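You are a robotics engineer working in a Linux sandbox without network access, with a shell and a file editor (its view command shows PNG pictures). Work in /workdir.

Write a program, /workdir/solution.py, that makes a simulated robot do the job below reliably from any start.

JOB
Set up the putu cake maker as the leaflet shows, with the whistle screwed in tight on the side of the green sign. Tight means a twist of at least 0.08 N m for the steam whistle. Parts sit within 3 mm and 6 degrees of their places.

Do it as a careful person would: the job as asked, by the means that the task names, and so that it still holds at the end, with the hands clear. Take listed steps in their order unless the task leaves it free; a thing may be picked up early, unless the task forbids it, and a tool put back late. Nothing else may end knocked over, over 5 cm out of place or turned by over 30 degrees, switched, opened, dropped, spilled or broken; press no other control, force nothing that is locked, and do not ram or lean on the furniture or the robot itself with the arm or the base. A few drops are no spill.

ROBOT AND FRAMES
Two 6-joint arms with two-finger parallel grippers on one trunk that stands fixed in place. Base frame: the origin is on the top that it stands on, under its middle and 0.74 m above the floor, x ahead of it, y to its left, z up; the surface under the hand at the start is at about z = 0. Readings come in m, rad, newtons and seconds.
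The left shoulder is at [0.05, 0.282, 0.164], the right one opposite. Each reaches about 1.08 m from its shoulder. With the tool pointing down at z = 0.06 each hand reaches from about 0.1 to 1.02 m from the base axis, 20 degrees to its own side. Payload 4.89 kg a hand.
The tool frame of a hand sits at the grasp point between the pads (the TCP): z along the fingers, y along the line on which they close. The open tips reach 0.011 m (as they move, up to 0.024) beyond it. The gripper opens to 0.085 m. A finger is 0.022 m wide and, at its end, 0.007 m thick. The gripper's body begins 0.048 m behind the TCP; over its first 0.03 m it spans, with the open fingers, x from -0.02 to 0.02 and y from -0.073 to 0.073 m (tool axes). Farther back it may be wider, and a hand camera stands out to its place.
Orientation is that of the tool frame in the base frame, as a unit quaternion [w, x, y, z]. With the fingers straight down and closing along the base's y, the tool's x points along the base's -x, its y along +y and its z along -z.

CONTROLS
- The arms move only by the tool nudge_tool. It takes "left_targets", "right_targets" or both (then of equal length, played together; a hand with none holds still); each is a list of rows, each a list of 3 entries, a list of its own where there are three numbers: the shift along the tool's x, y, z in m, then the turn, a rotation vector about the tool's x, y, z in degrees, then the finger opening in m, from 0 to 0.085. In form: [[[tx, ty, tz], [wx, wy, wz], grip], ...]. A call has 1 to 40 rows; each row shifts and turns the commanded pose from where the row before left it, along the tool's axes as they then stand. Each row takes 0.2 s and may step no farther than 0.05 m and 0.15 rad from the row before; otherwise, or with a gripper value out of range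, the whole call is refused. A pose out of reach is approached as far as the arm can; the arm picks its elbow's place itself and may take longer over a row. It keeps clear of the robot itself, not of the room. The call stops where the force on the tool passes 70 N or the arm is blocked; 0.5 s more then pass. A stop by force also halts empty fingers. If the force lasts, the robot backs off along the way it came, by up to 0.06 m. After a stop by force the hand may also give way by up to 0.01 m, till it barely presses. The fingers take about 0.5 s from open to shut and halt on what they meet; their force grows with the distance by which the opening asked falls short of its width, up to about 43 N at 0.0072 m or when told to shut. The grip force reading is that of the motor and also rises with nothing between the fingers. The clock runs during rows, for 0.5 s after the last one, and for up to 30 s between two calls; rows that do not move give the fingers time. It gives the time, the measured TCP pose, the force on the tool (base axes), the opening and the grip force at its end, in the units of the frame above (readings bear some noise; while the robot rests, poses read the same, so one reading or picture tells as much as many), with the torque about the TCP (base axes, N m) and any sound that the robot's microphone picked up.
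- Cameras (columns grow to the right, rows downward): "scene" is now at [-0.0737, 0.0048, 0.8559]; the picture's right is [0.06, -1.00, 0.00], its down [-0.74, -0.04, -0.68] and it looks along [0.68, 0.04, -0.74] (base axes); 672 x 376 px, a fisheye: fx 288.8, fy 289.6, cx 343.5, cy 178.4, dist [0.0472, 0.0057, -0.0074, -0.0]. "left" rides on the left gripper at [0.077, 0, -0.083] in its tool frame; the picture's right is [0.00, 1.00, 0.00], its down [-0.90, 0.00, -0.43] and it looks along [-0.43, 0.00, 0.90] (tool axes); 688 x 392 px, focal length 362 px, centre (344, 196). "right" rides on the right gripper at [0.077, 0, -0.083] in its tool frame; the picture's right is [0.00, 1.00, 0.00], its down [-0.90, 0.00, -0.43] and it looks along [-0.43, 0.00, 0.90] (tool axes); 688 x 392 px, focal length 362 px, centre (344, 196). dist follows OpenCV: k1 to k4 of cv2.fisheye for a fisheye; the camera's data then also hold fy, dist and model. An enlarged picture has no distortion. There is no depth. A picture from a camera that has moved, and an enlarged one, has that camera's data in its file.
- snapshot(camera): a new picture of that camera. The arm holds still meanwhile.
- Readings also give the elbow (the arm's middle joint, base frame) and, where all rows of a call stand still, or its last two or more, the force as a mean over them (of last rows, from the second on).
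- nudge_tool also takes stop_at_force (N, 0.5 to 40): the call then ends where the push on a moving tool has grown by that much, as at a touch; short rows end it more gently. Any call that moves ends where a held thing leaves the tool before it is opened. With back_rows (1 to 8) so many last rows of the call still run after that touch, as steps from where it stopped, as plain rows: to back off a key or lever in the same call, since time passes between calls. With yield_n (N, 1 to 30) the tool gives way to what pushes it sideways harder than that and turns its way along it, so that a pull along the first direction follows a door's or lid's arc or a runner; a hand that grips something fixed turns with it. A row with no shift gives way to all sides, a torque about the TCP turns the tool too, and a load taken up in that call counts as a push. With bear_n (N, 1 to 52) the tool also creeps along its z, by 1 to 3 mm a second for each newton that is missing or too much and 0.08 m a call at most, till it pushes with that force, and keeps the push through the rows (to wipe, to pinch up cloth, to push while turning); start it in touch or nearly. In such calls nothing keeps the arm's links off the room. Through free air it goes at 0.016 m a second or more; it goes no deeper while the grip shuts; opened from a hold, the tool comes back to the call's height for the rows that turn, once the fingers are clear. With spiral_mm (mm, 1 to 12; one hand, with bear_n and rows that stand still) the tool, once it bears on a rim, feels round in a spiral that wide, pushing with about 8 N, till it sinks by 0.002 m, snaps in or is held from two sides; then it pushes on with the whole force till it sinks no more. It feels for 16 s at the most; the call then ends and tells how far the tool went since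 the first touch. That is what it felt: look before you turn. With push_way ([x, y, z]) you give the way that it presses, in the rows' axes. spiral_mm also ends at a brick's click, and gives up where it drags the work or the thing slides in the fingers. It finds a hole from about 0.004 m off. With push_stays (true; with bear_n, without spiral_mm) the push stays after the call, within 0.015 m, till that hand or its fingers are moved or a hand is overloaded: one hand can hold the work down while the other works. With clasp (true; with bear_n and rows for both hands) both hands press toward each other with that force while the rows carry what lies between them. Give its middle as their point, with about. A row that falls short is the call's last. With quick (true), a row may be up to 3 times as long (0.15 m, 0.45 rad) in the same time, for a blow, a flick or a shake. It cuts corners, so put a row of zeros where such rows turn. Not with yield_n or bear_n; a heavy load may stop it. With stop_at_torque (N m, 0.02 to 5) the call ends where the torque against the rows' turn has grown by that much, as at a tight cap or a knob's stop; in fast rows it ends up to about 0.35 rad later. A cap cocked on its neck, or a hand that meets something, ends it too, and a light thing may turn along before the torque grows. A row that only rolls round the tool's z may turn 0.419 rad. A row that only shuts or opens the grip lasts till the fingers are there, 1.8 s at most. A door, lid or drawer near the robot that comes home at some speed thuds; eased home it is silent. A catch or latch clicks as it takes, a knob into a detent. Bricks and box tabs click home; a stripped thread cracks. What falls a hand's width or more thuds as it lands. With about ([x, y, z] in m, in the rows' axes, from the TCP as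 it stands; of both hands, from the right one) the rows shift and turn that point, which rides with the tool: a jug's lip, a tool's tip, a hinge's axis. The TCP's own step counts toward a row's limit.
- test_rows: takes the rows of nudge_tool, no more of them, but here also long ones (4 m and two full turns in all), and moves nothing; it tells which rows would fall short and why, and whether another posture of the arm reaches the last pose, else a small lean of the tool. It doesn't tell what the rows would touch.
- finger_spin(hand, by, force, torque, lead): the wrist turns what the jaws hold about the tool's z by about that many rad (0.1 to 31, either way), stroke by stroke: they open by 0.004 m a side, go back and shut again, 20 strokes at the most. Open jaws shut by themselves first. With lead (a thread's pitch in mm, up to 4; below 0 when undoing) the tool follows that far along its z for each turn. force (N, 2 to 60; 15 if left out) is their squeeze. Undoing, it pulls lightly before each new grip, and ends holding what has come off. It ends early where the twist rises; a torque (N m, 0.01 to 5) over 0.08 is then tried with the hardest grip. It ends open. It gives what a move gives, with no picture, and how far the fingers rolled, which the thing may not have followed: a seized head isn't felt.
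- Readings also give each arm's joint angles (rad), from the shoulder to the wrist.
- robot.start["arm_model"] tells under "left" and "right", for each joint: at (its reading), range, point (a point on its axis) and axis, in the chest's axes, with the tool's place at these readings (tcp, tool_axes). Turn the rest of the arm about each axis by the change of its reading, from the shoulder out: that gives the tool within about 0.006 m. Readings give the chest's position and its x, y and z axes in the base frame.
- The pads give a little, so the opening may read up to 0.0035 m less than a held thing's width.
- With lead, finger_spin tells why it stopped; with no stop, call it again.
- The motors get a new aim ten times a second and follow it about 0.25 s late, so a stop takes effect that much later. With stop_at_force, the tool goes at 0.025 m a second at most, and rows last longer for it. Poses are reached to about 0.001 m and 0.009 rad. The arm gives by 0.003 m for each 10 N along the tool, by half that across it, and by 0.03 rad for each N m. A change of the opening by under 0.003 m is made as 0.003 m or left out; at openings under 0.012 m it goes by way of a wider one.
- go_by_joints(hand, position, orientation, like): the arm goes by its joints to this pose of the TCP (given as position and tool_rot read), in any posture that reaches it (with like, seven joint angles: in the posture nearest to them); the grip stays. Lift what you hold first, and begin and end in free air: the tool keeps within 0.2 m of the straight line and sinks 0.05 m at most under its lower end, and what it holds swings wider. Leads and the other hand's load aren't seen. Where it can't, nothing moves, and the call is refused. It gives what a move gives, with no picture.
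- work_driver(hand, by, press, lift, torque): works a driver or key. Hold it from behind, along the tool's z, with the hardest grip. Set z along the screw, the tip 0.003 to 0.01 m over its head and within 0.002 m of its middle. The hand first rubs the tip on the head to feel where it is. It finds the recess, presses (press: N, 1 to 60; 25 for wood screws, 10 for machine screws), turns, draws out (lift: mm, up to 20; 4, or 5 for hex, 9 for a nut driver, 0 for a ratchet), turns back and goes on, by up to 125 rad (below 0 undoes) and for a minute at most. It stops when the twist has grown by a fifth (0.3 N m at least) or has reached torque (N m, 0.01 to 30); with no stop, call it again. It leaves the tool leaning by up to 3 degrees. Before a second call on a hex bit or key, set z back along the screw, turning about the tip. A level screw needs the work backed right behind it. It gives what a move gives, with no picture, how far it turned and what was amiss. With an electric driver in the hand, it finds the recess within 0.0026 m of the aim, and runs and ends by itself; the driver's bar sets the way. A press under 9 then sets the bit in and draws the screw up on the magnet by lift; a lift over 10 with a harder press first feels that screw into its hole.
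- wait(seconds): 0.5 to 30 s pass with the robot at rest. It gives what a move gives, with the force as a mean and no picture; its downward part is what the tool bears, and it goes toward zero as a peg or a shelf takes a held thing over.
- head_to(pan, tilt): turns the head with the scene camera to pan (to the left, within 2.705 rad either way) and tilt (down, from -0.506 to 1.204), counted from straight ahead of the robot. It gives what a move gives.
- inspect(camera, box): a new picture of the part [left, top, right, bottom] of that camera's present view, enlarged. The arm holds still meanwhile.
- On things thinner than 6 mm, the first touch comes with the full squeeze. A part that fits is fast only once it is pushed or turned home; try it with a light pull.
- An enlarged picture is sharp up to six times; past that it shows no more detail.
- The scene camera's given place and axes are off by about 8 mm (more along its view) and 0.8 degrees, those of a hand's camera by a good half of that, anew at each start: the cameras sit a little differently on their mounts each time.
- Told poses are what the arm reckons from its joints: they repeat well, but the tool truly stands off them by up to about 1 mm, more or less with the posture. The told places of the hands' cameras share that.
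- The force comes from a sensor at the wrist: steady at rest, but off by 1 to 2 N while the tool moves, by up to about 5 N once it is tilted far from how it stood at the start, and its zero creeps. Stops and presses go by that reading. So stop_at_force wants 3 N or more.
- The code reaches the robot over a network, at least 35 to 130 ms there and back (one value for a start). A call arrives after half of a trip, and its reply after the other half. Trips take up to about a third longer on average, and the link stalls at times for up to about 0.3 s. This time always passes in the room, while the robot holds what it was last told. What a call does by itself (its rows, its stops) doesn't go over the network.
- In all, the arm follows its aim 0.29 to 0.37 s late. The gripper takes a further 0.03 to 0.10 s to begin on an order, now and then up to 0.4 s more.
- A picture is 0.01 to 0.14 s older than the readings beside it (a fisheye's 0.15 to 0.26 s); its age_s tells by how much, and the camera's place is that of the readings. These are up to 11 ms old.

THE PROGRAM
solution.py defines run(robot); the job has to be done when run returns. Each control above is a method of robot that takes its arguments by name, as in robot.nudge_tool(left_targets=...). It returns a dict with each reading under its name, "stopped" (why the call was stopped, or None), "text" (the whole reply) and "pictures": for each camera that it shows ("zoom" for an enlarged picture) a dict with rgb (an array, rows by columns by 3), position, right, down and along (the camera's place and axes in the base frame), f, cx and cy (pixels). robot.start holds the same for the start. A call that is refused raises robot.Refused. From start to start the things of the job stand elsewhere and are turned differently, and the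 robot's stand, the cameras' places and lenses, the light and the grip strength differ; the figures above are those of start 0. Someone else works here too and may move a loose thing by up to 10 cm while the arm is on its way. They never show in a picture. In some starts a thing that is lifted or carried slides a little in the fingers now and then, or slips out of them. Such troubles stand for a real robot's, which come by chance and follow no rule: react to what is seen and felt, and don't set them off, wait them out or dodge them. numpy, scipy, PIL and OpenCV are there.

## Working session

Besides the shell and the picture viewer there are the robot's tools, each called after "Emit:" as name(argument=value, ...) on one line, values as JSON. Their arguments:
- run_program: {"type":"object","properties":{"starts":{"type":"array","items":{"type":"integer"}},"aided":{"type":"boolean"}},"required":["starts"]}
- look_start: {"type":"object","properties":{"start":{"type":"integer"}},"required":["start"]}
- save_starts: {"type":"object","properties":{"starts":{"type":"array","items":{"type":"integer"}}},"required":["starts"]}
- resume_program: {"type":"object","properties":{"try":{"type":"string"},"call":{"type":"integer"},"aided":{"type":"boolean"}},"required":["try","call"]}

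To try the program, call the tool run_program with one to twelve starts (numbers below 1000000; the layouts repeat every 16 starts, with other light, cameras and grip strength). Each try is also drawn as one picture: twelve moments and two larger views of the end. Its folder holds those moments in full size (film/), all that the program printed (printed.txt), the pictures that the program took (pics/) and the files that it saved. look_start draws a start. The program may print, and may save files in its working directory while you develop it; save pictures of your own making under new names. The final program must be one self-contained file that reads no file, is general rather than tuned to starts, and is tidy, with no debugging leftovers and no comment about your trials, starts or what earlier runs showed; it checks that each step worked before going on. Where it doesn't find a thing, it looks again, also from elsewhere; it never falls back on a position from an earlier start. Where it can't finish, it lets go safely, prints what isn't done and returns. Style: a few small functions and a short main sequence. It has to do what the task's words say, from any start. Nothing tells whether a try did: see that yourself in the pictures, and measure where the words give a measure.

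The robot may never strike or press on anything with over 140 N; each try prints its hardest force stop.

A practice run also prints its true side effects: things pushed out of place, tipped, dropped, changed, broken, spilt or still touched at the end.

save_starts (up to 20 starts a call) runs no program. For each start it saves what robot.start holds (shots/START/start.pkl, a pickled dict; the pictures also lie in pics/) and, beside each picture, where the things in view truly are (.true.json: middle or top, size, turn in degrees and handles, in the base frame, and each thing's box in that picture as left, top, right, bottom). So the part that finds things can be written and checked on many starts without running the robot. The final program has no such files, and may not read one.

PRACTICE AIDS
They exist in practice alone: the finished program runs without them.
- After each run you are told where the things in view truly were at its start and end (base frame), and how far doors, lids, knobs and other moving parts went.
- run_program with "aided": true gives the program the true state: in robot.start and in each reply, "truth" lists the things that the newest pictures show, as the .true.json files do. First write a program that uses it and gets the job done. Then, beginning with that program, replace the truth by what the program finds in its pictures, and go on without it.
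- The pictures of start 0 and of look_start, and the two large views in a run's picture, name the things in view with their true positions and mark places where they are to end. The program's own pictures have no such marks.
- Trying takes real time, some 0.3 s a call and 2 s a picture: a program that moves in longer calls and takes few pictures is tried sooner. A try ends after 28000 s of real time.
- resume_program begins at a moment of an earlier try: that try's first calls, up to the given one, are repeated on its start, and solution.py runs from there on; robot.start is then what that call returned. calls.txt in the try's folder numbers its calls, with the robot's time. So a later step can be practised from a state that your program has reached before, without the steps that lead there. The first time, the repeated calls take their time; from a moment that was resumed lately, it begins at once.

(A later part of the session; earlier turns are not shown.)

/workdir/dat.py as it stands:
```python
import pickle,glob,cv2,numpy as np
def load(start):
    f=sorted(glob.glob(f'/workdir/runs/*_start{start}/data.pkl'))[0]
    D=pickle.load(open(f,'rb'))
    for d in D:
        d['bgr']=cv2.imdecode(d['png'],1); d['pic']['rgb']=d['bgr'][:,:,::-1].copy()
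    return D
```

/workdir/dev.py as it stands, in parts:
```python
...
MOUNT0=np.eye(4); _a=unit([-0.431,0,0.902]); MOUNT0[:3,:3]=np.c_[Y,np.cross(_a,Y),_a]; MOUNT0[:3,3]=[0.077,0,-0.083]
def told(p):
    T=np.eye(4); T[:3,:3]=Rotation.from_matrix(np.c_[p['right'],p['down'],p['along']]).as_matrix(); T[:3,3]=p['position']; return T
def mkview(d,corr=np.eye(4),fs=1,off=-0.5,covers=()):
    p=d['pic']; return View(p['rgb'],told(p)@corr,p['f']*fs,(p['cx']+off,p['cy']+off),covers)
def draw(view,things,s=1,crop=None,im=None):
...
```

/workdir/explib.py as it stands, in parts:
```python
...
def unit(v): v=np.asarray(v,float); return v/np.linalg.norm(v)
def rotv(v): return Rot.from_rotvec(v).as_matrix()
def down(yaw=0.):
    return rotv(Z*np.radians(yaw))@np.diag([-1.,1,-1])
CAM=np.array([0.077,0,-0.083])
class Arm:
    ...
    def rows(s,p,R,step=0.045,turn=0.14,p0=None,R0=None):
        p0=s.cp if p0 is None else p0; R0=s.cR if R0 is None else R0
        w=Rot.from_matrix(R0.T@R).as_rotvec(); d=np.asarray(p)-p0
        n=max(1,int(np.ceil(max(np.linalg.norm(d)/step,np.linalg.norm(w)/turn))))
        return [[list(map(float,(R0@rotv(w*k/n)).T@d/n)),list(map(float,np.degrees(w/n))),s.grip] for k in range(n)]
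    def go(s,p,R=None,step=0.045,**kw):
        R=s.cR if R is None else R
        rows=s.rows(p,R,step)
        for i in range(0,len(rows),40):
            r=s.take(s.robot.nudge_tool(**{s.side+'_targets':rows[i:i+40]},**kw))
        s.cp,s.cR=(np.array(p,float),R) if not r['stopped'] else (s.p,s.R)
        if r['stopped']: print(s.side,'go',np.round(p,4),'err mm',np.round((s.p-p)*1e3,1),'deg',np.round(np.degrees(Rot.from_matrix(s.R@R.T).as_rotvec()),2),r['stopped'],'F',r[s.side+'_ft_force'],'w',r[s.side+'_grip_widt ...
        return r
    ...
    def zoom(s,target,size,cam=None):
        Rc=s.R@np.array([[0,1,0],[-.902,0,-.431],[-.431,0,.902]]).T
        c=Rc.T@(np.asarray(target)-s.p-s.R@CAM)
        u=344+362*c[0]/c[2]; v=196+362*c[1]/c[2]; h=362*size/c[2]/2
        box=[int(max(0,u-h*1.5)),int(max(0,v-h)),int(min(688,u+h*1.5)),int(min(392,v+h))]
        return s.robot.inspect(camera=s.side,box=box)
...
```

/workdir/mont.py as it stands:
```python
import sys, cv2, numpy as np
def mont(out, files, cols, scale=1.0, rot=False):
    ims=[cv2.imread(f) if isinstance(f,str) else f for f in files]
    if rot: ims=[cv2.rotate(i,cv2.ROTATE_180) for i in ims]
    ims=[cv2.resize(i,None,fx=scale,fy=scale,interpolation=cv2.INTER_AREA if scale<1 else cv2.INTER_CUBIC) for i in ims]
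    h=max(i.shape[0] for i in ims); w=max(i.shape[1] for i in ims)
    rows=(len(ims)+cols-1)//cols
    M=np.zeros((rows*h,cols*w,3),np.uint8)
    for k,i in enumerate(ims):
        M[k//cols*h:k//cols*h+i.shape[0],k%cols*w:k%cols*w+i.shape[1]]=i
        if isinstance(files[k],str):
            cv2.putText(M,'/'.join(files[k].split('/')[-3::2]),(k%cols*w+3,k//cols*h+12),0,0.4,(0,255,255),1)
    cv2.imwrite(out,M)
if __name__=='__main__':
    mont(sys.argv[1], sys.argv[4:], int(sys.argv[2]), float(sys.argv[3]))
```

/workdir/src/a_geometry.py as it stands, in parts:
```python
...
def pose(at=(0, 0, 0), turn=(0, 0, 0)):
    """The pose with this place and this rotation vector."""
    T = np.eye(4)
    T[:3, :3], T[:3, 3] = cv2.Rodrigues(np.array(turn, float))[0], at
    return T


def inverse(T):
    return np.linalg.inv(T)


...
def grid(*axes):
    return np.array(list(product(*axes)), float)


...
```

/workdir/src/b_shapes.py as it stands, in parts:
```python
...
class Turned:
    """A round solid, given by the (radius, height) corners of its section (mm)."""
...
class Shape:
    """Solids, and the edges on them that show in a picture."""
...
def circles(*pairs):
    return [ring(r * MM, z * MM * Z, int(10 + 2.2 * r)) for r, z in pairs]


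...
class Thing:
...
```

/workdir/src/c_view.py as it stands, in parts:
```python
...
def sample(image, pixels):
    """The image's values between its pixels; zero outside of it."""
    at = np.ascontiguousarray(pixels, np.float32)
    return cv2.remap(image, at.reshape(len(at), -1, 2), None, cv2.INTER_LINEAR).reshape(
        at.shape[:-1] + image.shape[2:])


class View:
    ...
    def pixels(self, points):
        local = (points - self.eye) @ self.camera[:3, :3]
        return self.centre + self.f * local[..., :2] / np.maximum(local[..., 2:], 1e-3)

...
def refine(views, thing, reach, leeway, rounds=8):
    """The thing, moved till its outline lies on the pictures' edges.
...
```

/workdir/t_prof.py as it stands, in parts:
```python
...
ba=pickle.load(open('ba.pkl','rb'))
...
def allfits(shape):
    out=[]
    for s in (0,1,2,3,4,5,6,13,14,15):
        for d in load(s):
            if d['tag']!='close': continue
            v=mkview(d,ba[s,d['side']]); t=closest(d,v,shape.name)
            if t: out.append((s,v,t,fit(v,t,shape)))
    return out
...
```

View /workdir/v/a.png

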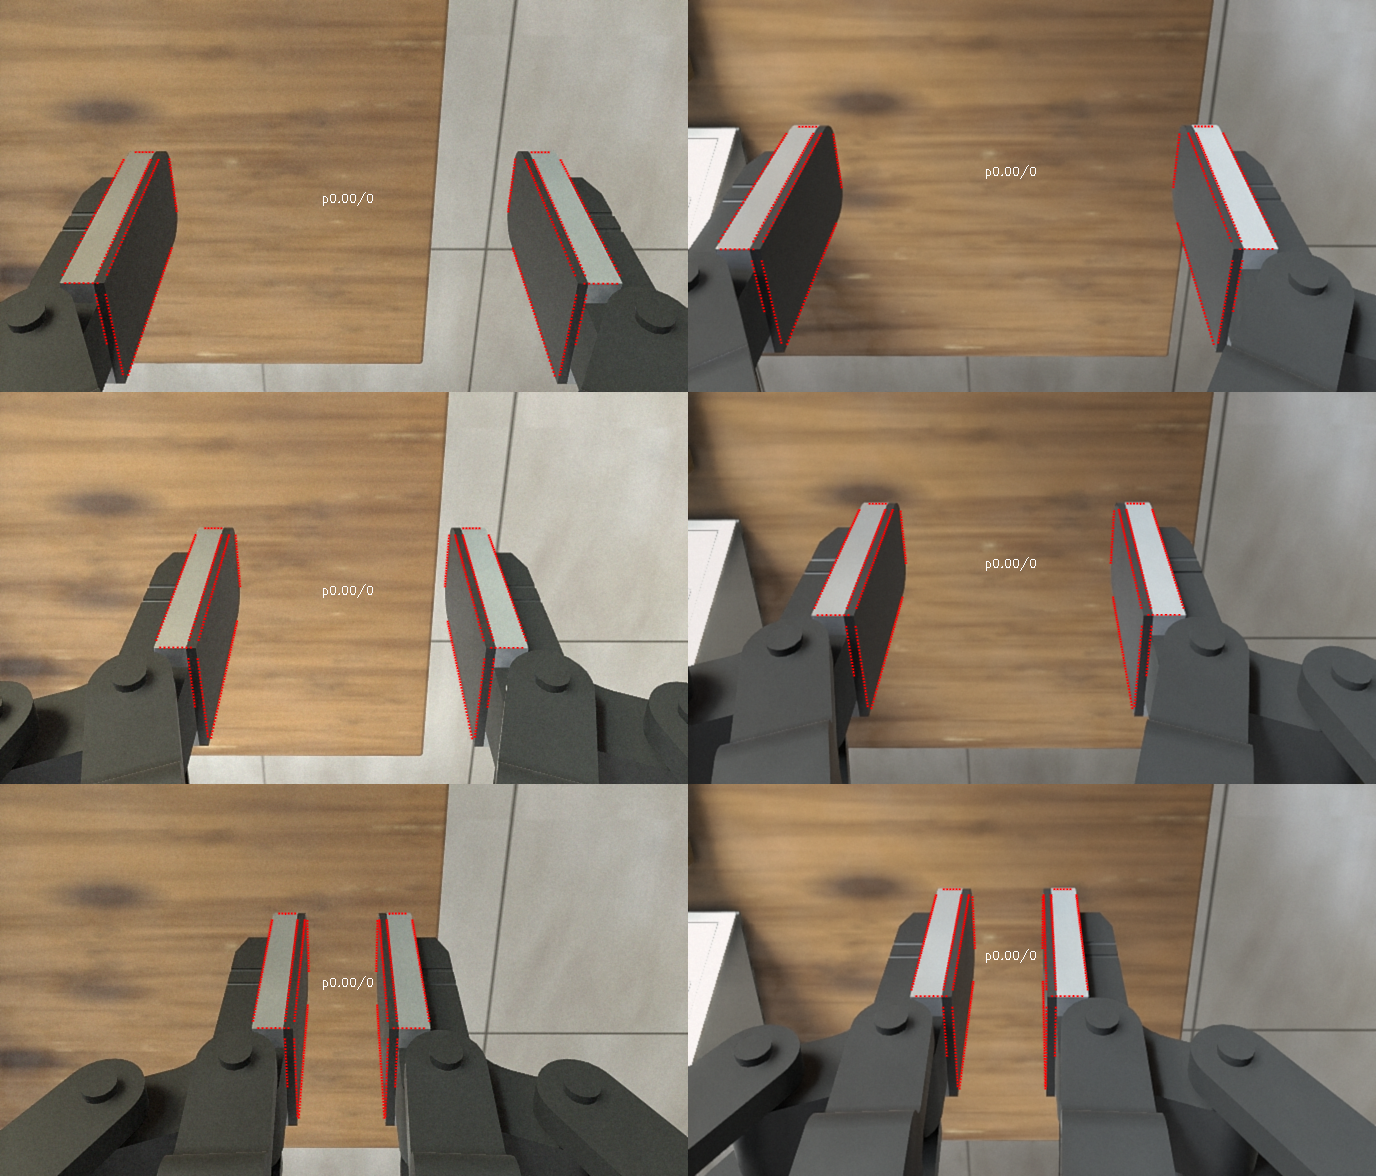

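```bash
cd /workdir
cat > t1.py <<'E'
from dev import *
import pickle
cams=pickle.load(open('cams2.pkl','rb')); tm={}
for c in cams:
    ms=[]
    for d in load(c['s']):
        if d['side']==c['side']:
            T=np.eye(4); T[:3,:3]=d['R']; T[:3,3]=d['p']; M=inverse(T)@told(d['pic']); ms.append(M[:3,3])
    M=MOUNT0.copy(); M[:3,3]=np.median(ms,0); tm[c['s'],c['side']]=M
    if not c.get('fixed'): c['obs']=[(o[0]@inverse(M)@MOUNT0,)+o[1:] for o in c['obs']]; c['fixed']=1
pickle.dump(cams,open('cams2.pkl','wb')); pickle.dump(tm,open('tm.pkl','wb'))
E
python3 t1.py; python3 t_pad3.py | cut -c1-170
cat >> dev.py <<'E'
import pickle
_ba=pickle.load(open('/workdir/ba.pkl','rb')); _tm=pickle.load(open('/workdir/tm.pkl','rb'))
def dview(s,d,covers=()): return mkview(d,inverse(_tm[s,d['side']])@MOUNT0@_ba[s,d['side']],covers=covers)
def dtool(s,d): return told(d['pic'])@inverse(_tm[s,d['side']])
E
sed -i "s/mkview(d,ba\[s,d\['side'\]\])/dview(s,d)/" t_prof.py; python3 t_prof.py STRAINER
```

```text
g [-0.06  0.05  0.2  -0.25  0.   -0.26 -0.07 -0.   -0.04  0.1   0.01 -0.06
 -0.3 ]
0 l mm [0.5 4.  7.3] deg [ 0.08  0.01 -0.09] lid rms 0.6 pad [0.33 0.56] lid err [0.1 1.5 1.1] padonly [ 0.12 -0.17  0.05 -0.11 -0.06  0.02]
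0 r mm [-4.4 -3.3  6.1] deg [ 0.25 -0.13  0.56] lid rms 0.55 pad [0.16 0.42] lid err [ 0.6  1.  -0.6] padonly [-0.04  0.05 -0.01  0.03  0.02 -0.  ]
1 l mm [ 1.2 -0.3  5.5] deg [0.01 0.66 0.05] lid rms 0.45 pad [0.18 0.41] lid err [ 1.   0.1 -0.3] padonly [ 0.11  0.11 -0.03  0.07 -0.06  0.01]
1 r mm [-6.7 -5.9  1.1] deg [-0.14  0.22 -0.21] lid rms 0.63 pad [0.39 0.81] lid err [ 0.4  0.  -0.4] padonly [-0.08 -0.02  0.   -0.01  0.03 -0.02]
2 l mm [ 2.3 -0.7  4.1] deg [ 0.06 -0.18 -0.33] lid rms 0.53 pad [0.22 0.49] lid err [ 0.5  0.4 -0.5] padonly [-0.05  0.19 -0.06  0.12  0.03 -0.01]
2 r mm [ 3.7  3.8 -2.9] deg [-0.09  0.33  0.21] lid rms 0.56 pad [0.46 0.79] lid err [-0.1  1.3 -0.5] padonly [ 0.01  0.29 -0.1   0.17 -0.    0.  ]
3 l mm [-1.3 -0.5  5.8] deg [ 0.08 -0.69 -0.09] lid rms 0.6 pad [0.36 0.61] lid err [-0.3 -0.7  0.2] padonly [-0.25 -0.18  0.06 -0.12  0.13 -0.03]
3 r mm [ 1.5 -0.5 -6.3] deg [-0.35  0.58  0.05] lid rms 0.79 pad [0.31 0.8 ] lid err [-0.3  0.2 -0. ] padonly [ 0.13  0.02 -0.01  0.01 -0.06  0.01]
4 l mm [-0.9  2.9  6.1] deg [-0.16  0.27 -0.14] lid rms 0.6 pad [0.39 0.76] lid err [-0.5 -0.1 -0.1] padonly [-0.24 -0.25  0.08 -0.16  0.12 -0.04]
4 r mm [-2.6 -1.2 -6. ] deg [0.23 0.03 0.6 ] lid rms 0.65 pad [0.31 0.8 ] lid err [ 1.8  0.1 -0.9] padonly [-0.07  0.38 -0.14  0.2   0.03  0.  ]
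5 l mm [  5.1   3.1 -11.2] deg [0.3  0.07 0.03] lid rms 0.67 pad [0.25 0.49] lid err [-1.1  0.  -0.1] padonly [ 0.18 -0.35  0.1  -0.18 -0.09  0.01]
5 r mm [-1.6  2.   1. ] deg [-0.17 -0.38  0.21] lid rms 0.52 pad [0.48 0.84] lid err [-0.2 -0.8 -0.8] padonly [-0.09  0.52 -0.16  0.31  0.03 -0.04]
6 l mm [  0.7  -1.8 -10.9] deg [ 0.34 -0.14 -0.01] lid rms 0.55 pad [0.28 0.6 ] lid err [-0.4  0.4 -0.8] padonly [ 0.06 -0.09  0.03 -0.05 -0.03  0.01]
6 r mm [ 1.6  0.5 13.3] deg [0.32 0.19 0.69] lid rms 0.91 pad [0.2  0.42] lid err [ 0.7 -0.3 -0.7] padonly [ 0.04  0.07 -0.02  0.04 -0.02  0.  ]
13 l mm [-1.6  0.4 -7.1] deg [ 0.08  0.16 -0.12] lid rms 0.69 pad [0.4  0.91] lid err [ 0.9 -0.7 -0.1] padonly [-0.56 -0.03  0.04 -0.02  0.25 -0.06]
13 r mm [ 6.4 -2.7 -8. ] deg [-0.1  -0.02 -0.09] lid rms 0.57 pad [0.29 0.63] lid err [-0.1 -0.1 -0.5] padonly [-0.07 -0.   -0.02  0.    0.03 -0.01]
14 l mm [-0.7 -3.6  1.9] deg [ 0.41  0.37 -0.42] lid rms 0.66 pad [0.34 0.63] lid err [-1.4 -0.2 -1.1] padonly [ 0.2  -0.13  0.05 -0.08 -0.1   0.03]
14 r mm [-0.9  3.4 -8.5] deg [-0.41  0.4   0.04] lid rms 0.66 pad [0.19 0.95] lid err [-0.2 -0.7  0.3] padonly [ 0.09  0.2  -0.06  0.11 -0.04  0.01]
15 l mm [-1.1  1.  -3. ] deg [ 0.06  0.26 -0.04] lid rms 0.66 pad [0.27 0.53] lid err [-0.7 -0.6 -0.3] padonly [-0.18 -0.24  0.07 -0.14  0.09 -0.02]
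15 r mm [-1.6  3.8 -5.6] deg [0.72 0.16 0.01] lid rms 0.55 pad [0.42 0.75] lid err [ 0.2  0.  -0.8] padonly [-0.06  0.23 -0.08  0.13  0.03 -0.01]
[-0.04  0.03 -0.01  0.02  0.02 -0.01] [0.17 0.22 0.07 0.13 0.08 0.02]
0 39 38.5 0.74 [0.9 1.  0.4]
0 0 0.3 0.76 [ 0.5  0.8 -0.2]
0 0 0.3 0.76 [ 1.7  1.  -0.5]
1 0 0.2 0.71 [1.1 0.2 0.1]
2 0 0.3 0.76 [ 0.6 -0.2 -0.1]
2 0 0.2 0.73 [ 0.4  0.7 -0.3]
2 0 0.3 0.75 [ 0.7  0.5 -0.6]
3 0 0.0 0.77 [ 0.1 -0.  -0.9]
3 0 0.2 0.75 [ 0.8 -0.5 -0.8]
3 0 0.3 0.78 [ 0.  -0.3 -0.9]
4 0 0.2 0.72 [ 0.7  0.3 -0.4]
6 0 0.3 0.73 [ 0.5  0.2 -1.2]
6 0 0.2 0.74 [ 0.7  0.8 -1.4]
14 41 40.9 0.71 [-1.  -0.1 -1.3]
15 31 30.5 0.78 [-0.6 -0.1 -0.3]
15 0 0.2 0.72 [-0.2 -0.2 -0.6]
```

View /workdir/v/a.png

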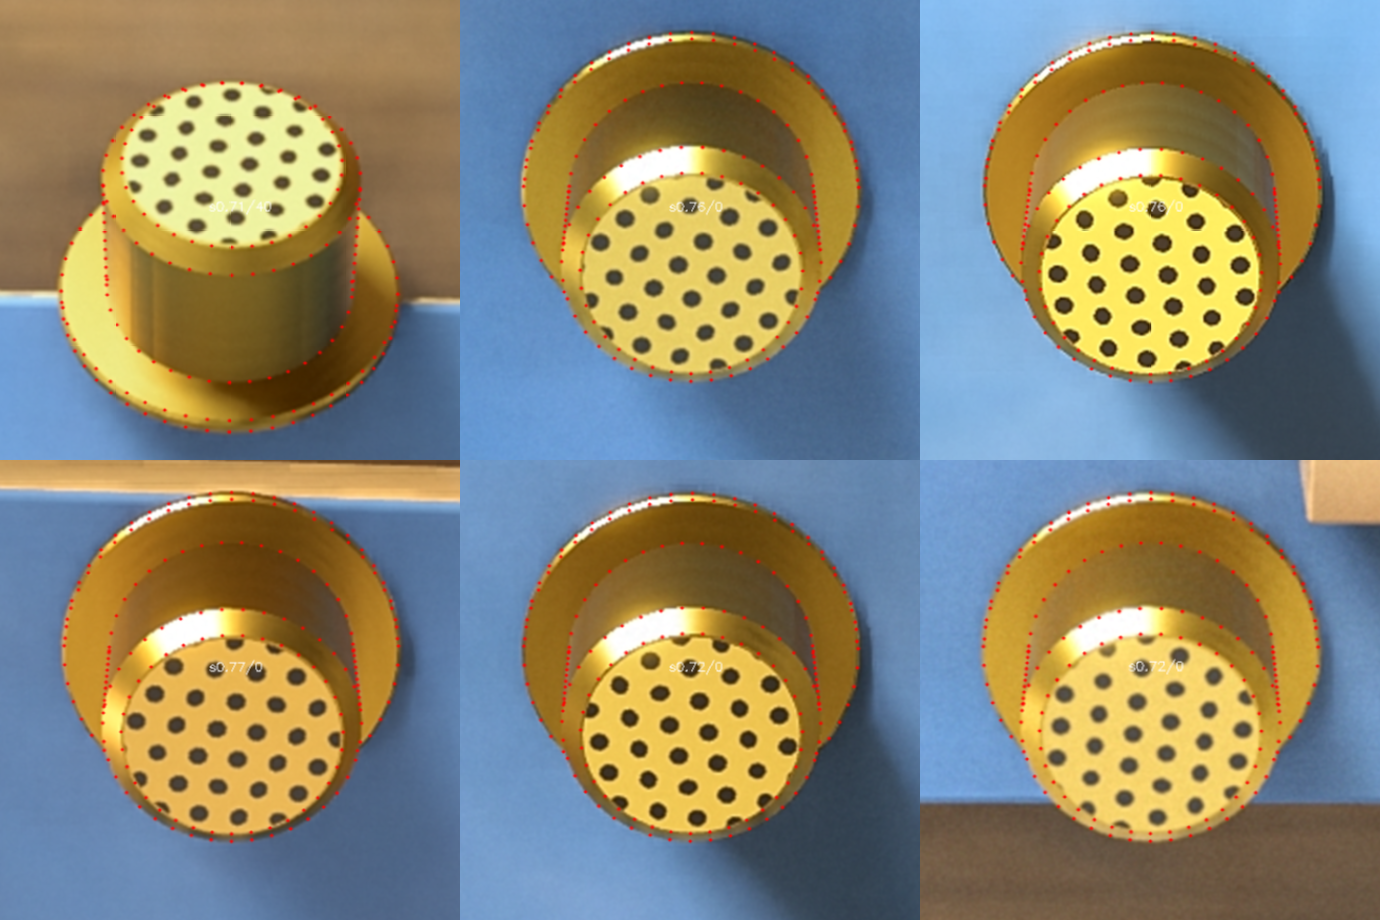

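```bash
cd /workdir; python3 t_prof.py MOULD; cp v/a.png v/b.png; python3 t_prof.py WHISTLE; python3 -c "
import cv2,numpy as np
a=cv2.imread('v/a.png');b=cv2.imread('v/b.png'); cv2.imwrite('v/a.png',np.vstack([b[:460],np.hstack([a[:460,:920],a[460:,920:]])]))"
```

```text
1 0 0.8 0.68 [-1.6 -0.4  3.6]
2 90 88.5 0.62 [-0.9  0.1  2.9]
2 0 0.1 0.7 [-0.5 -0.8  2.5]
3 0 0.4 0.57 [-0.1  0.1 -0.6]
3 0 0.2 0.66 [-1.3  1.   3.1]
4 0 0.1 0.65 [ 1.2 -0.9 -0.6]
4 0 0.3 0.7 [-0.9 -0.8  3. ]
4 0 0.2 0.71 [-1.  -1.6  2.5]
6 0 0.1 0.66 [-1.2 -0.7  2.4]
13 90 91.9 0.49 [-0.3 -0.4  1.2]
15 0 0.3 0.56 [ 0.4 -0.4  1.3]
15 0 0.0 0.68 [-0.8 -0.3  2.2]
3 0 0.0 0.52 [ 0.2  0.5 -0.5]
```

View /workdir/v/a.png

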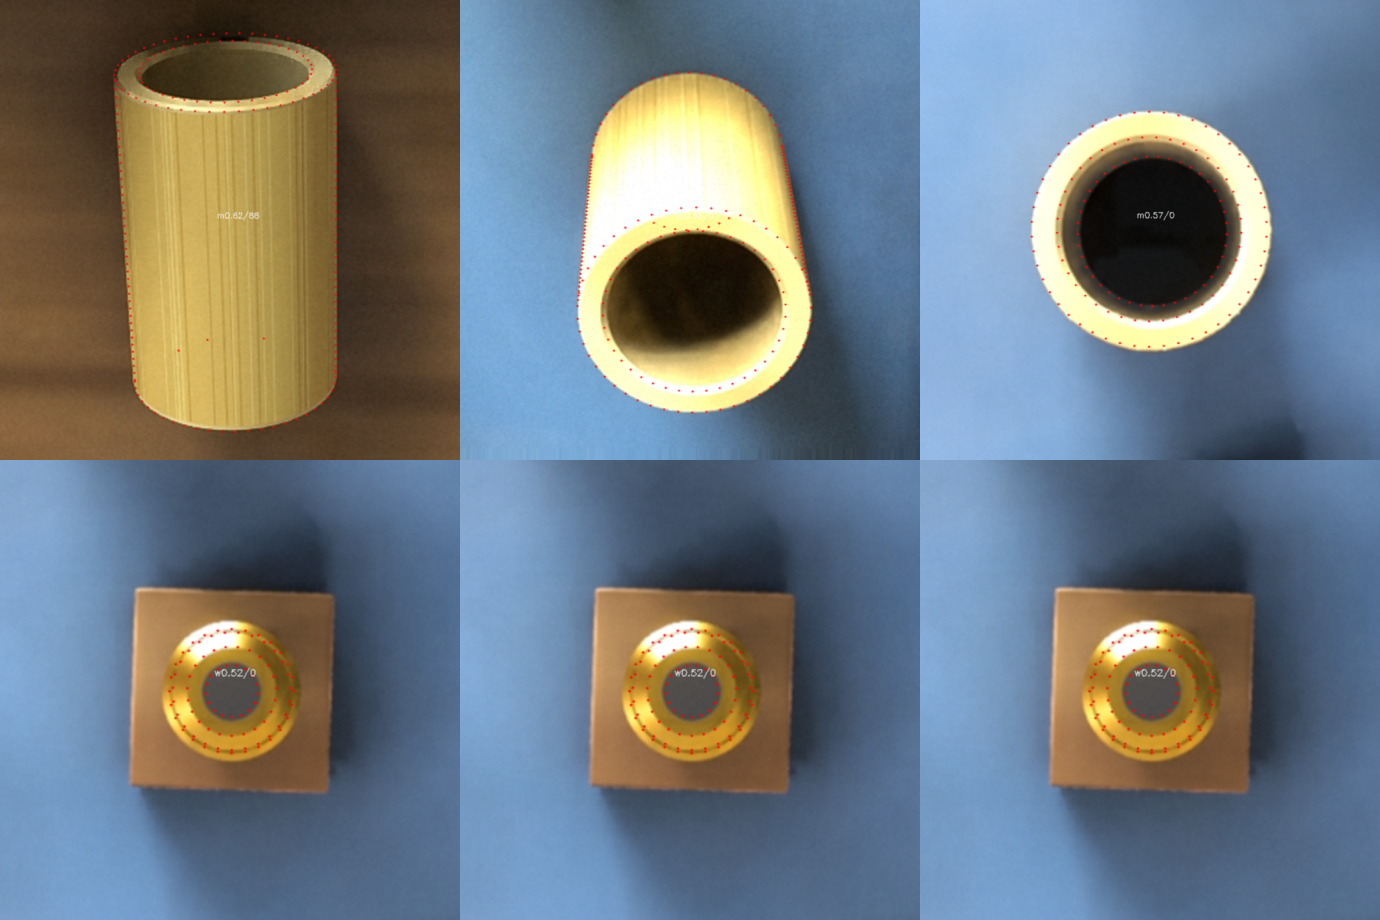

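```bash
cd /workdir; cat > body.py <<'E'
def run(robot):
    L=Arm(robot,'left'); R=Arm(robot,'right'); data=[]
    def keep(tag,A,r):
        pic=list(r['pictures'].values())[0]
        ok,png=cv2.imencode('.png',pic['rgb'][:,:,::-1])
        data.append(dict(tag=tag,side=A.side,pic={k:v for k,v in pic.items() if k!='rgb'},png=png,truth=r.get('truth'),p=A.p,R=A.R,q=A.q,w=A.r[A.side+'_grip_width'],keys=list(r),p2=r.get(A.side+'_position'),q2=r.get(A.side+'_tool_rot')))
    def can(A,p,Rr): return 'every row' in robot.test_rows(**{A.side+'_targets':A.rows(p,Rr,0.3,0.8)})['text']
    def view(A,target,Rr,d):
        p=np.asarray(target)-Rr@unit([-0.43,0,0.9])*d-Rr@CAM
        if not can(A,p,Rr): return False
        A.go([*A.p[:2],max(A.p[2],0.22)]); A.go([*p[:2],max(p[2],0.22)],Rr); A.go(p,Rr); return True
    L.go([*L.p[:2],0.4],down(0)); L.go([0.35,0.6,0.4])
    W=np.array([0.296,-0.488,0.049]); M=np.array([0.408,-0.428,0.042]); B=np.array([0.276,-0.178,0.05])
    for name,c,size,d,views in (('whistle',W,0.08,0.26,((0,0),(90,25),(90,45),(-90,35),(130,40))),('mould',M,0.08,0.26,((0,30),(-90,30),(90,40))),('boiler',B,0.3,0.42,((0,0),(90,30),(-90,30),(130,20),(-130,20)))):
        for yaw,t in views:
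            Rr=rotv(Z*np.radians(yaw))@rotv([0,-np.radians(t),0])@down(0)
            if view(R,c,Rr,d): keep(name,R,R.zoom(c,size))
    pickle.dump(data,open('prof.pkl','wb'))
E
cat explib.py body.py > solution.py
```

```text
(no output)
```

Emit:
run_program(starts=[6], aided=true)

```text
start 6: the program ran to its end; ended at 30 s after 39 calls; force stops 0; side effects: none; picture: runs/014_start6/film.png
truly, at the start (base frame, m): putu boiler middle [0.276, -0.178, 0.05], turned -90.0 degrees; boiler lid middle [0.517, -0.3, 0.029], turned -172.0 degrees; steam nozzle middle [0.176, 0.036, 0.032], turned 127.0 degrees; brass strainer middle [0.19, 0.178, 0.023], turned -35.0 degrees; steam nozzle middle [0.418, -0.154, 0.032], turned -148.0 degrees; brass strainer middle [0.334, 0.205, 0.023], turned 53.0 degrees; putu bamboo mould middle [0.332, -0.386, 0.042], turned 12.0 degrees; steam nozzle middle [0.31, 0.093, 0.032], turned 104.0 degrees; brass strainer middle [0.467, 0.183, 0.023], turned 158.0 degrees; steam nozzle middle [0.469, -0.072, 0.032], turned 45.0 degrees; brass strainer middle [0.417, 0.096, 0.023], turned 119.0 degrees; putu bamboo mould middle [0.408, -0.428, 0.042], turned 43.0 degrees; steam whistle middle [0.296, -0.488, 0.049], turned -90.0 degrees; putu cake maker leaflet middle [0.632, 0.018, 0.133], turned -90.0 degrees; blue work board middle [0.336, -0.178, 0.014], turned -90.0 degrees
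truly, at the end (base frame, m): putu boiler middle [0.276, -0.178, 0.05], turned -90.0 degrees; boiler lid middle [0.517, -0.3, 0.029], turned -172.0 degrees; steam nozzle middle [0.176, 0.036, 0.032], turned 127.0 degrees; brass strainer middle [0.19, 0.178, 0.023], turned -35.0 degrees; putu bamboo mould middle [0.181, -0.487, 0.042], turned 120.0 degrees; steam nozzle middle [0.418, -0.154, 0.032], turned -148.0 degrees; brass strainer middle [0.334, 0.205, 0.023], turned 53.0 degrees; putu bamboo mould middle [0.332, -0.386, 0.042], turned 12.0 degrees; steam nozzle middle [0.31, 0.093, 0.032], turned 104.0 degrees; brass strainer middle [0.467, 0.183, 0.023], turned 158.0 degrees; putu bamboo mould middle [0.283, -0.571, 0.042], turned 105.0 degrees; steam nozzle middle [0.469, -0.072, 0.032], turned 45.0 degrees; brass strainer middle [0.417, 0.096, 0.023], turned 119.0 degrees; putu bamboo mould middle [0.408, -0.428, 0.042], turned 43.0 degrees; steam whistle middle [0.296, -0.488, 0.049], turned -90.0 degrees; blue work board middle [0.336, -0.178, 0.014], turned -90.0 degrees
```

```bash
cd /workdir; cat > t_p2.py <<'E'
from dev import *
import dev
D=pickle.load(open('runs/014_start6/prof.pkl','rb'))
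def pview(d):
    d['bgr']=cv2.imdecode(d['png'],1); d['pic']['rgb']=d['bgr'][:,:,::-1].copy(); return dview(6,d)
T0=dict(whistle=Thing(WHISTLE,pose([0.296,-0.488,0.019])),mould=Thing(MOULD,pose([0.408,-0.428,0.012])),boiler=Thing(BOILER,pose([0.276,-0.178,0.087],-Z*90*DEG)))
if __name__=='__main__':
    print(D[0]['keys'],D[0]['p'],D[0]['p2'],D[0]['q2']); ims=[]
    for d in D:
        v=pview(d)
        if d['tag']=='boiler': continue
        f=refine([v],T0[d['tag']],0.002,[.003,.003,.0005,.003,.003,.003],10); print(d['tag'],f.score,f.pose[:3,3].round(4))
        ims.append(draw(v,[f],2,(f.middle,0.036,460)))
    mont('v/a.png',ims,3)
E
python3 t_p2.py
```

```text
['stopped', 'text', '3.50 times; it has an f, cx and cy of its own', 'truth', 'pictures'] [ 0.2611 -0.4883  0.199 ] None None
whistle 0.5039938973808044 [ 0.2961 -0.4881  0.0188]
whistle 0.5498300839009902 [ 0.2959 -0.4869  0.0186]
whistle 0.37636611801129843 [ 0.296  -0.4873  0.0189]
mould 0.5744354157572398 [ 0.4081 -0.4299  0.0125]
```

View /workdir/v/a.png

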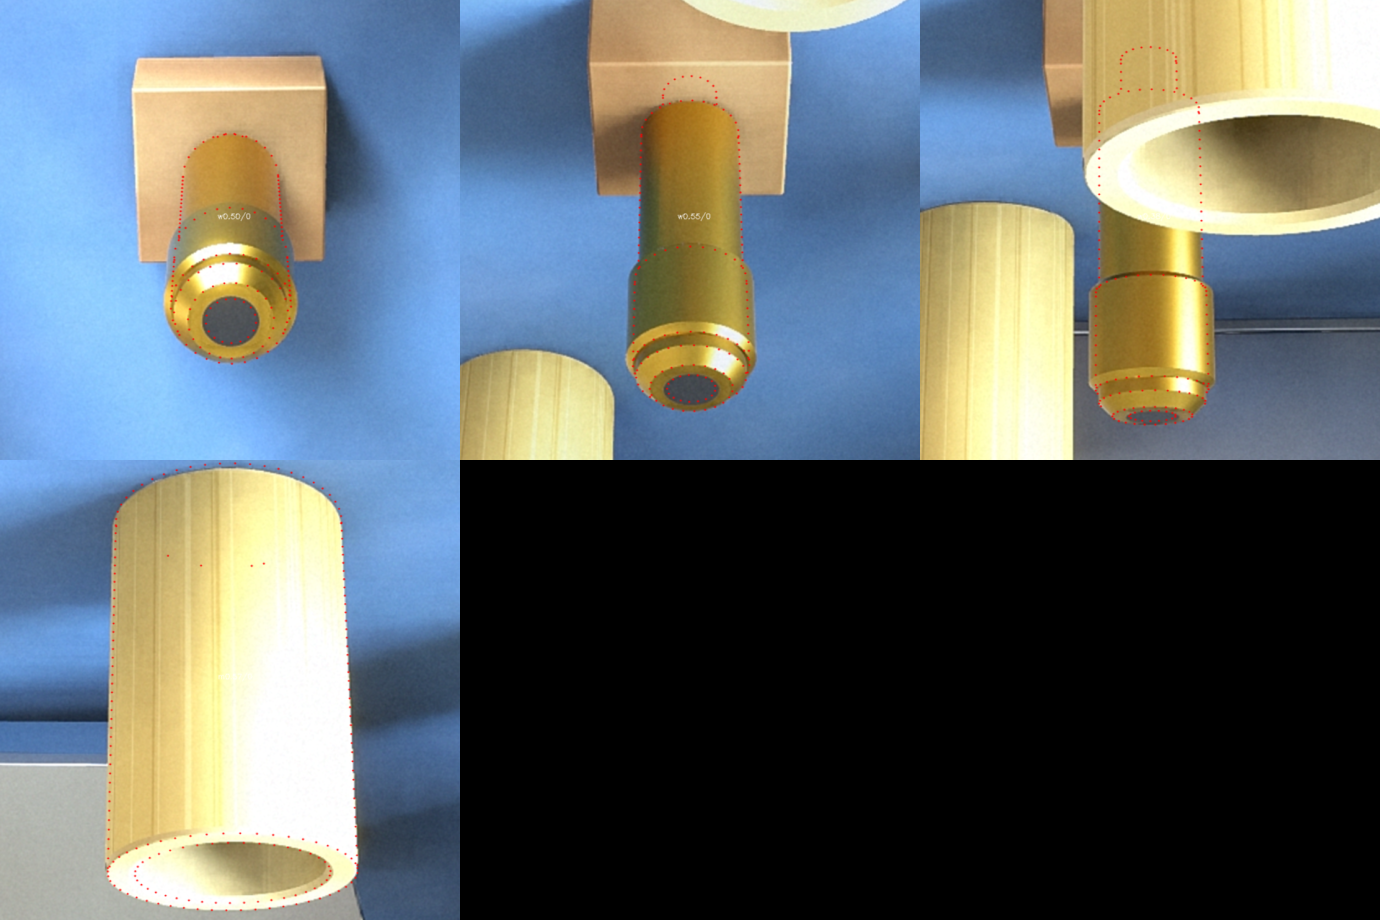

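```bash
cd /workdir
cat > t_p3.py <<'E'
from t_p2 import *
from t_prof import allfits
def mould(R,r,c,ci):
    return Shape("mould",[Turned((r+ci,0),(R-c,0),(R,c),(R,60-c),(R-c,60),(r+ci,60),(r,60-ci),(r,ci))],circles((r,ci),(R-c,0),(R,c),(R,60-c),(R-c,60),(r,60-ci)))
F=[(v,f) for s,v,t,f in allfits(MOULD) if t['tilt']<3 for f in [Thing(MOULD,pose([*f.pose[:2,3],0.012]))]]+[(pview(d),T0['mould']) for d in D if d['tag']=='mould']
def ev(sh,F):
    o=[refine([v],Thing(sh,f.pose),0.002,[.003,.003,.003,.003,.003,.003],8) for v,f in F]
    return np.mean([f.score for f in o]).round(3),(np.mean([a.pose[2,3]-b.pose[2,3] for a,(v,b) in zip(o,F)])*1e3).round(2)
for p in ((19,14,1,0.01),(19,14,1,0.5),(19,14,1,1),(19,14,0.6,0.01),(19,14,1.5,0.01),(18.75,14,1,0.01),(19,14.5,1,0.01),(18.75,14,.6,0.01)): print(p,ev(mould(*p),F))
def whistle(R,z0,z1,c,H,ct,rb=8):
    return Shape("whistle",[Turned((0,0),(4.5,0),(4.5,9),(rb,9),(rb,z0),(R-c,z0),(R,z0+c),(R,z1-c),(R-c,z1),(rb,z1),(rb,H-ct),(rb-ct,H),(0,H))],circles((rb,9),(R,z0+c),(R,z1-c),(R-c,z1),(rb,H-ct),(rb-ct,H),(3.5,H)))
F=[(pview(d),T0['whistle']) for d in D if d['tag']=='whistle']+[(v,f) for s,v,t,f in allfits(WHISTLE)]
p=[9.5,39,55,1,59,2,8]; best=ev(whistle(*p),F)
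for it in range(2):
  for i in range(7):
    for dlt in (-1,-.5,-.2,.2,.5,1):
        q=list(p); q[i]+=dlt
        if q[3]<=0: continue
        e=ev(whistle(*q),F)
        if e[0]>best[0]+0.002: best,p=e,q
print(p,best)
ims=[draw(v,[refine([v],Thing(whistle(*p),f.pose),0.002,[.003]*6)],2,(f.middle,0.036,460)) for v,f in F[:3]]
ims+=[cv2.resize(draw(v,[refine([v],T0['boiler'],0.003,[.003]*6)],1),None,fx=1,fy=1) for v in [pview(d) for d in D if d['tag']=='boiler']]
a=np.hstack(ims[:3]); mont('v/b.png',ims[3:],2); b=cv2.imread('v/b.png'); cv2.imwrite('v/a.png',np.vstack([a[:,:1376],b]))
E
python3 t_p3.py
```

```text
(19, 14, 1, 0.01) (np.float64(0.583), np.float64(-0.49))
(19, 14, 1, 0.5) (np.float64(0.599), np.float64(-0.06))
(19, 14, 1, 1) (np.float64(0.608), np.float64(0.18))
(19, 14, 0.6, 0.01) (np.float64(0.694), np.float64(-0.02))
(19, 14, 1.5, 0.01) (np.float64(0.53), np.float64(-0.94))
(18.75, 14, 1, 0.01) (np.float64(0.615), np.float64(0.99))
(19, 14.5, 1, 0.01) (np.float64(0.605), np.float64(-2.27))
(18.75, 14, 0.6, 0.01) (np.float64(0.694), np.float64(1.61))
[9.5, 38.8, 55, 1, 59, 2, 8] (np.float64(0.619), np.float64(-0.29))
```

View /workdir/v/a.png

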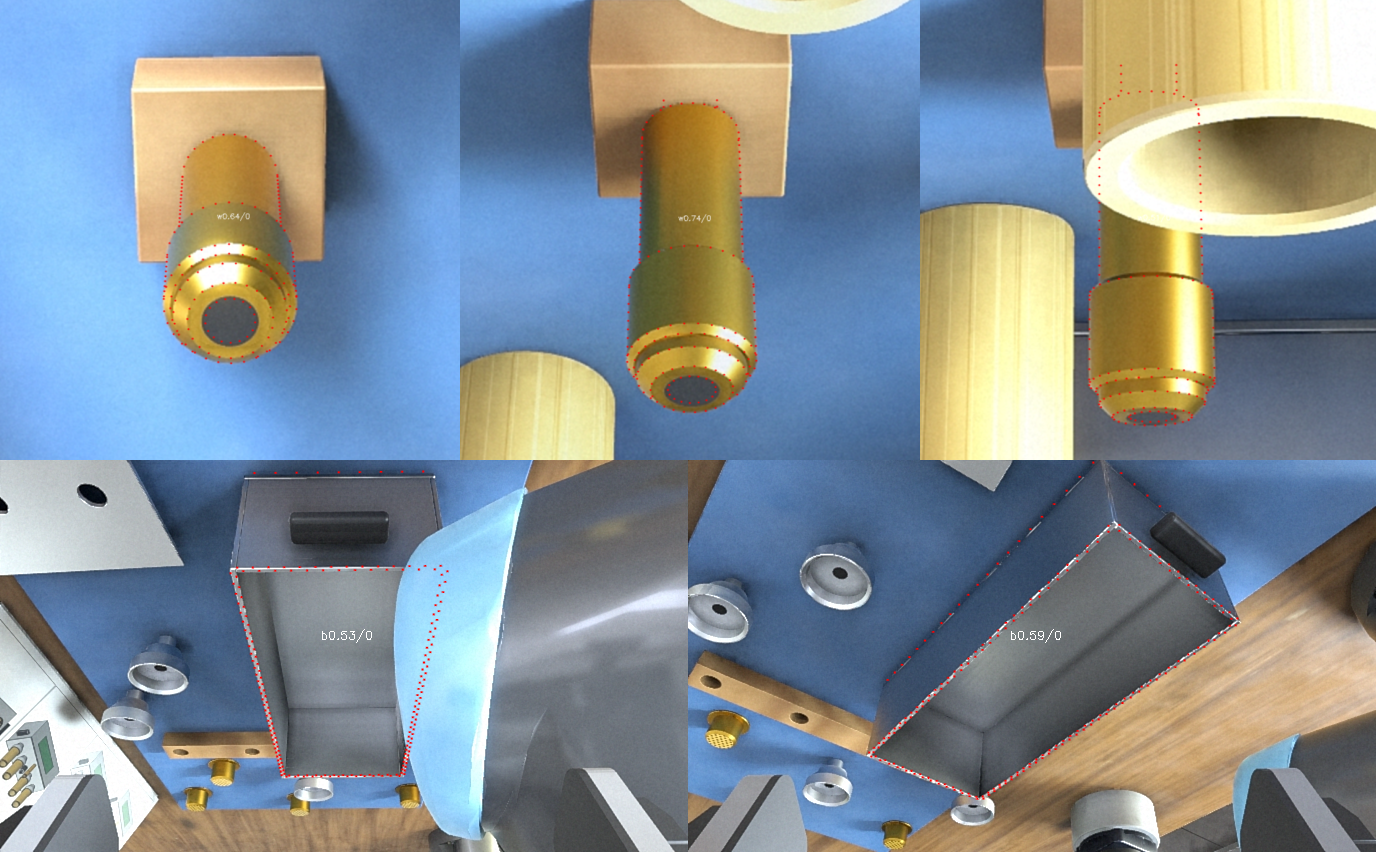

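```bash
cd /workdir
python3 - <<'E'
import json,glob,numpy as np
for s in range(16):
    T={}
    for f in glob.glob(f'shots/{s}/pics/*.true.json'):
        j=json.load(open(f)); j=j if isinstance(j,list) else j.get('things',j)
        for t in j: T[t['name']]=t
    if s==1: print(T.get('blue work board'),T.get('putu cake maker leaflet'))
    print(s,*[(k.split()[-1],T[k]['centre'],T[k]['yaw'],T[k]['tilt'])+((T[k]['size'],) if 'board' in k or 'leaf' in k else ()) for k in ('putu boiler','blue work board','putu cake maker leaflet') if k in T])
E
cat > t1.py <<'E'
from dev import *
s=13; D=load(s); ims=[]
def top(v,z,x0,x1,y0,y1,c=0.001):
    P=grid(np.arange(x1,x0,-c),np.arange(y1,y0,-c),[z]).reshape(len(np.arange(x1,x0,-c)),-1,3); return sample(v.rgb,v.pixels(P))[:,:,::-1].copy()
V=[dview(s,d) for d in D if d['tag']=='survey']
ims=[top(V[0],0.012,0.1,0.6,-0.5,0.42,0.00067),top(V[2],0.028,0.1,0.6,-0.5,0.42,0.00067)]
ims[1][:,900:]=top(V[1],0.028,0.1,0.6,-0.5,0.42,0.00067)[:,900:]
for im in ims:
    for x in np.arange(0.1,0.6,0.05): cv2.putText(im,'-%.2f'%x,(0,int((0.6-x)/0.00067)+4),0,0.4,(0,255,255))
    for y in np.arange(-0.5,0.42,0.05): cv2.putText(im,'|%.2f'%y,(int((0.42-y)/0.00067)-2,im.shape[0]-90),0,0.4,(0,255,255))
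cv2.imwrite('v/a.png',np.vstack([i[60:680] for i in ims]))
E
python3 t1.py
```

```text
0 ('boiler', [0.212, -0.15, 0.05], -81.0, 0) ('leaflet', [0.635, 0.11, 0.133], -90.0, 0, [0.42, 0.193, 0.265])
{'name': 'blue work board', 'centre': [0.335, -0.23, 0.014], 'size': [0.86, 0.34, 0.028], 'yaw': -90.0, 'tilt': 0, 'foot_top_z': [0.0, 0.028], 'box': [0, 0, 352, 76]} {'name': 'putu cake maker leaflet', 'centre': [0.627, -0.018, 0.133], 'size': [0.42, 0.193, 0.265], 'yaw': -89.0, 'tilt': 0, 'foot_top_z': [0.0, 0.265], 'box': [0, 98, 348, 392]}
1 ('boiler', [0.275, -0.23, 0.05], -90.0, 0) ('board', [0.335, -0.23, 0.014], -90.0, 0, [0.86, 0.34, 0.028]) ('leaflet', [0.627, -0.018, 0.133], -89.0, 0, [0.42, 0.193, 0.265])
2 ('boiler', [0.249, -0.168, 0.05], 108.0, 0) ('leaflet', [0.635, 0.16, 0.133], -90.0, 0, [0.42, 0.193, 0.265])
3 ('boiler', [0.274, -0.146, 0.05], -92.0, 0)
4 ('boiler', [0.165, -0.199, 0.049], 5.0, 5) ('board', [0.342, -0.152, 0.014], -89.0, 0, [0.86, 0.34, 0.028])
5 ('boiler', [0.241, -0.15, 0.05], -104.0, 0) ('leaflet', [0.635, 0.11, 0.133], -90.0, 0, [0.42, 0.193, 0.265])
6 ('boiler', [0.276, -0.178, 0.05], -90.0, 0) ('board', [0.336, -0.178, 0.014], -90.0, 0, [0.86, 0.34, 0.028]) ('leaflet', [0.632, 0.018, 0.133], -90.0, 0, [0.42, 0.193, 0.265])
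7 ('boiler', [0.228, -0.073, 0.05], -73.0, 0) ('leaflet', [0.631, 0.149, 0.133], -90.0, 0, [0.42, 0.193, 0.265])
8 ('boiler', [0.215, -0.054, 0.05], -120.0, 0) ('board', [0.342, -0.045, 0.014], -90.0, 0, [0.86, 0.34, 0.028]) ('leaflet', [0.63, 0.194, 0.133], -91.0, 0, [0.42, 0.193, 0.265])
9 ('boiler', [0.198, -0.049, 0.05], -119.0, 0) ('board', [0.335, -0.03, 0.014], -90.0, 0, [0.86, 0.34, 0.028]) ('leaflet', [0.635, 0.21, 0.133], -90.0, 0, [0.42, 0.193, 0.265])
10 ('boiler', [0.224, -0.198, 0.05], -84.0, 0) ('board', [0.343, -0.217, 0.014], -89.0, 0, [0.86, 0.34, 0.028]) ('leaflet', [0.635, 0.01, 0.133], -90.0, 0, [0.42, 0.193, 0.265])
11 ('boiler', [0.275, -0.13, 0.05], -90.0, 0) ('leaflet', [0.627, 0.107, 0.133], -90.0, 0, [0.42, 0.193, 0.265])
12 ('boiler', [0.167, -0.044, 0.05], 82.0, 0) ('board', [0.335, -0.03, 0.014], -90.0, 0, [0.86, 0.34, 0.028]) ('leaflet', [0.635, 0.21, 0.133], -90.0, 0, [0.42, 0.193, 0.265])
13 ('boiler', [0.226, -0.059, 0.05], -121.0, 0) ('board', [0.335, -0.03, 0.014], -90.0, 0, [0.86, 0.34, 0.028]) ('leaflet', [0.629, 0.178, 0.133], -89.0, 0, [0.42, 0.193, 0.265])
14 ('boiler', [0.129, -0.192, 0.047], -5.0, 4) ('board', [0.333, -0.036, 0.014], -91.0, 0, [0.86, 0.34, 0.028]) ('leaflet', [0.625, 0.215, 0.133], -90.0, 0, [0.42, 0.193, 0.265])
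15 ('boiler', [0.198, -0.19, 0.05], 140.0, 0) ('leaflet', [0.635, 0.16, 0.133], -90.0, 0, [0.42, 0.193, 0.265])
```

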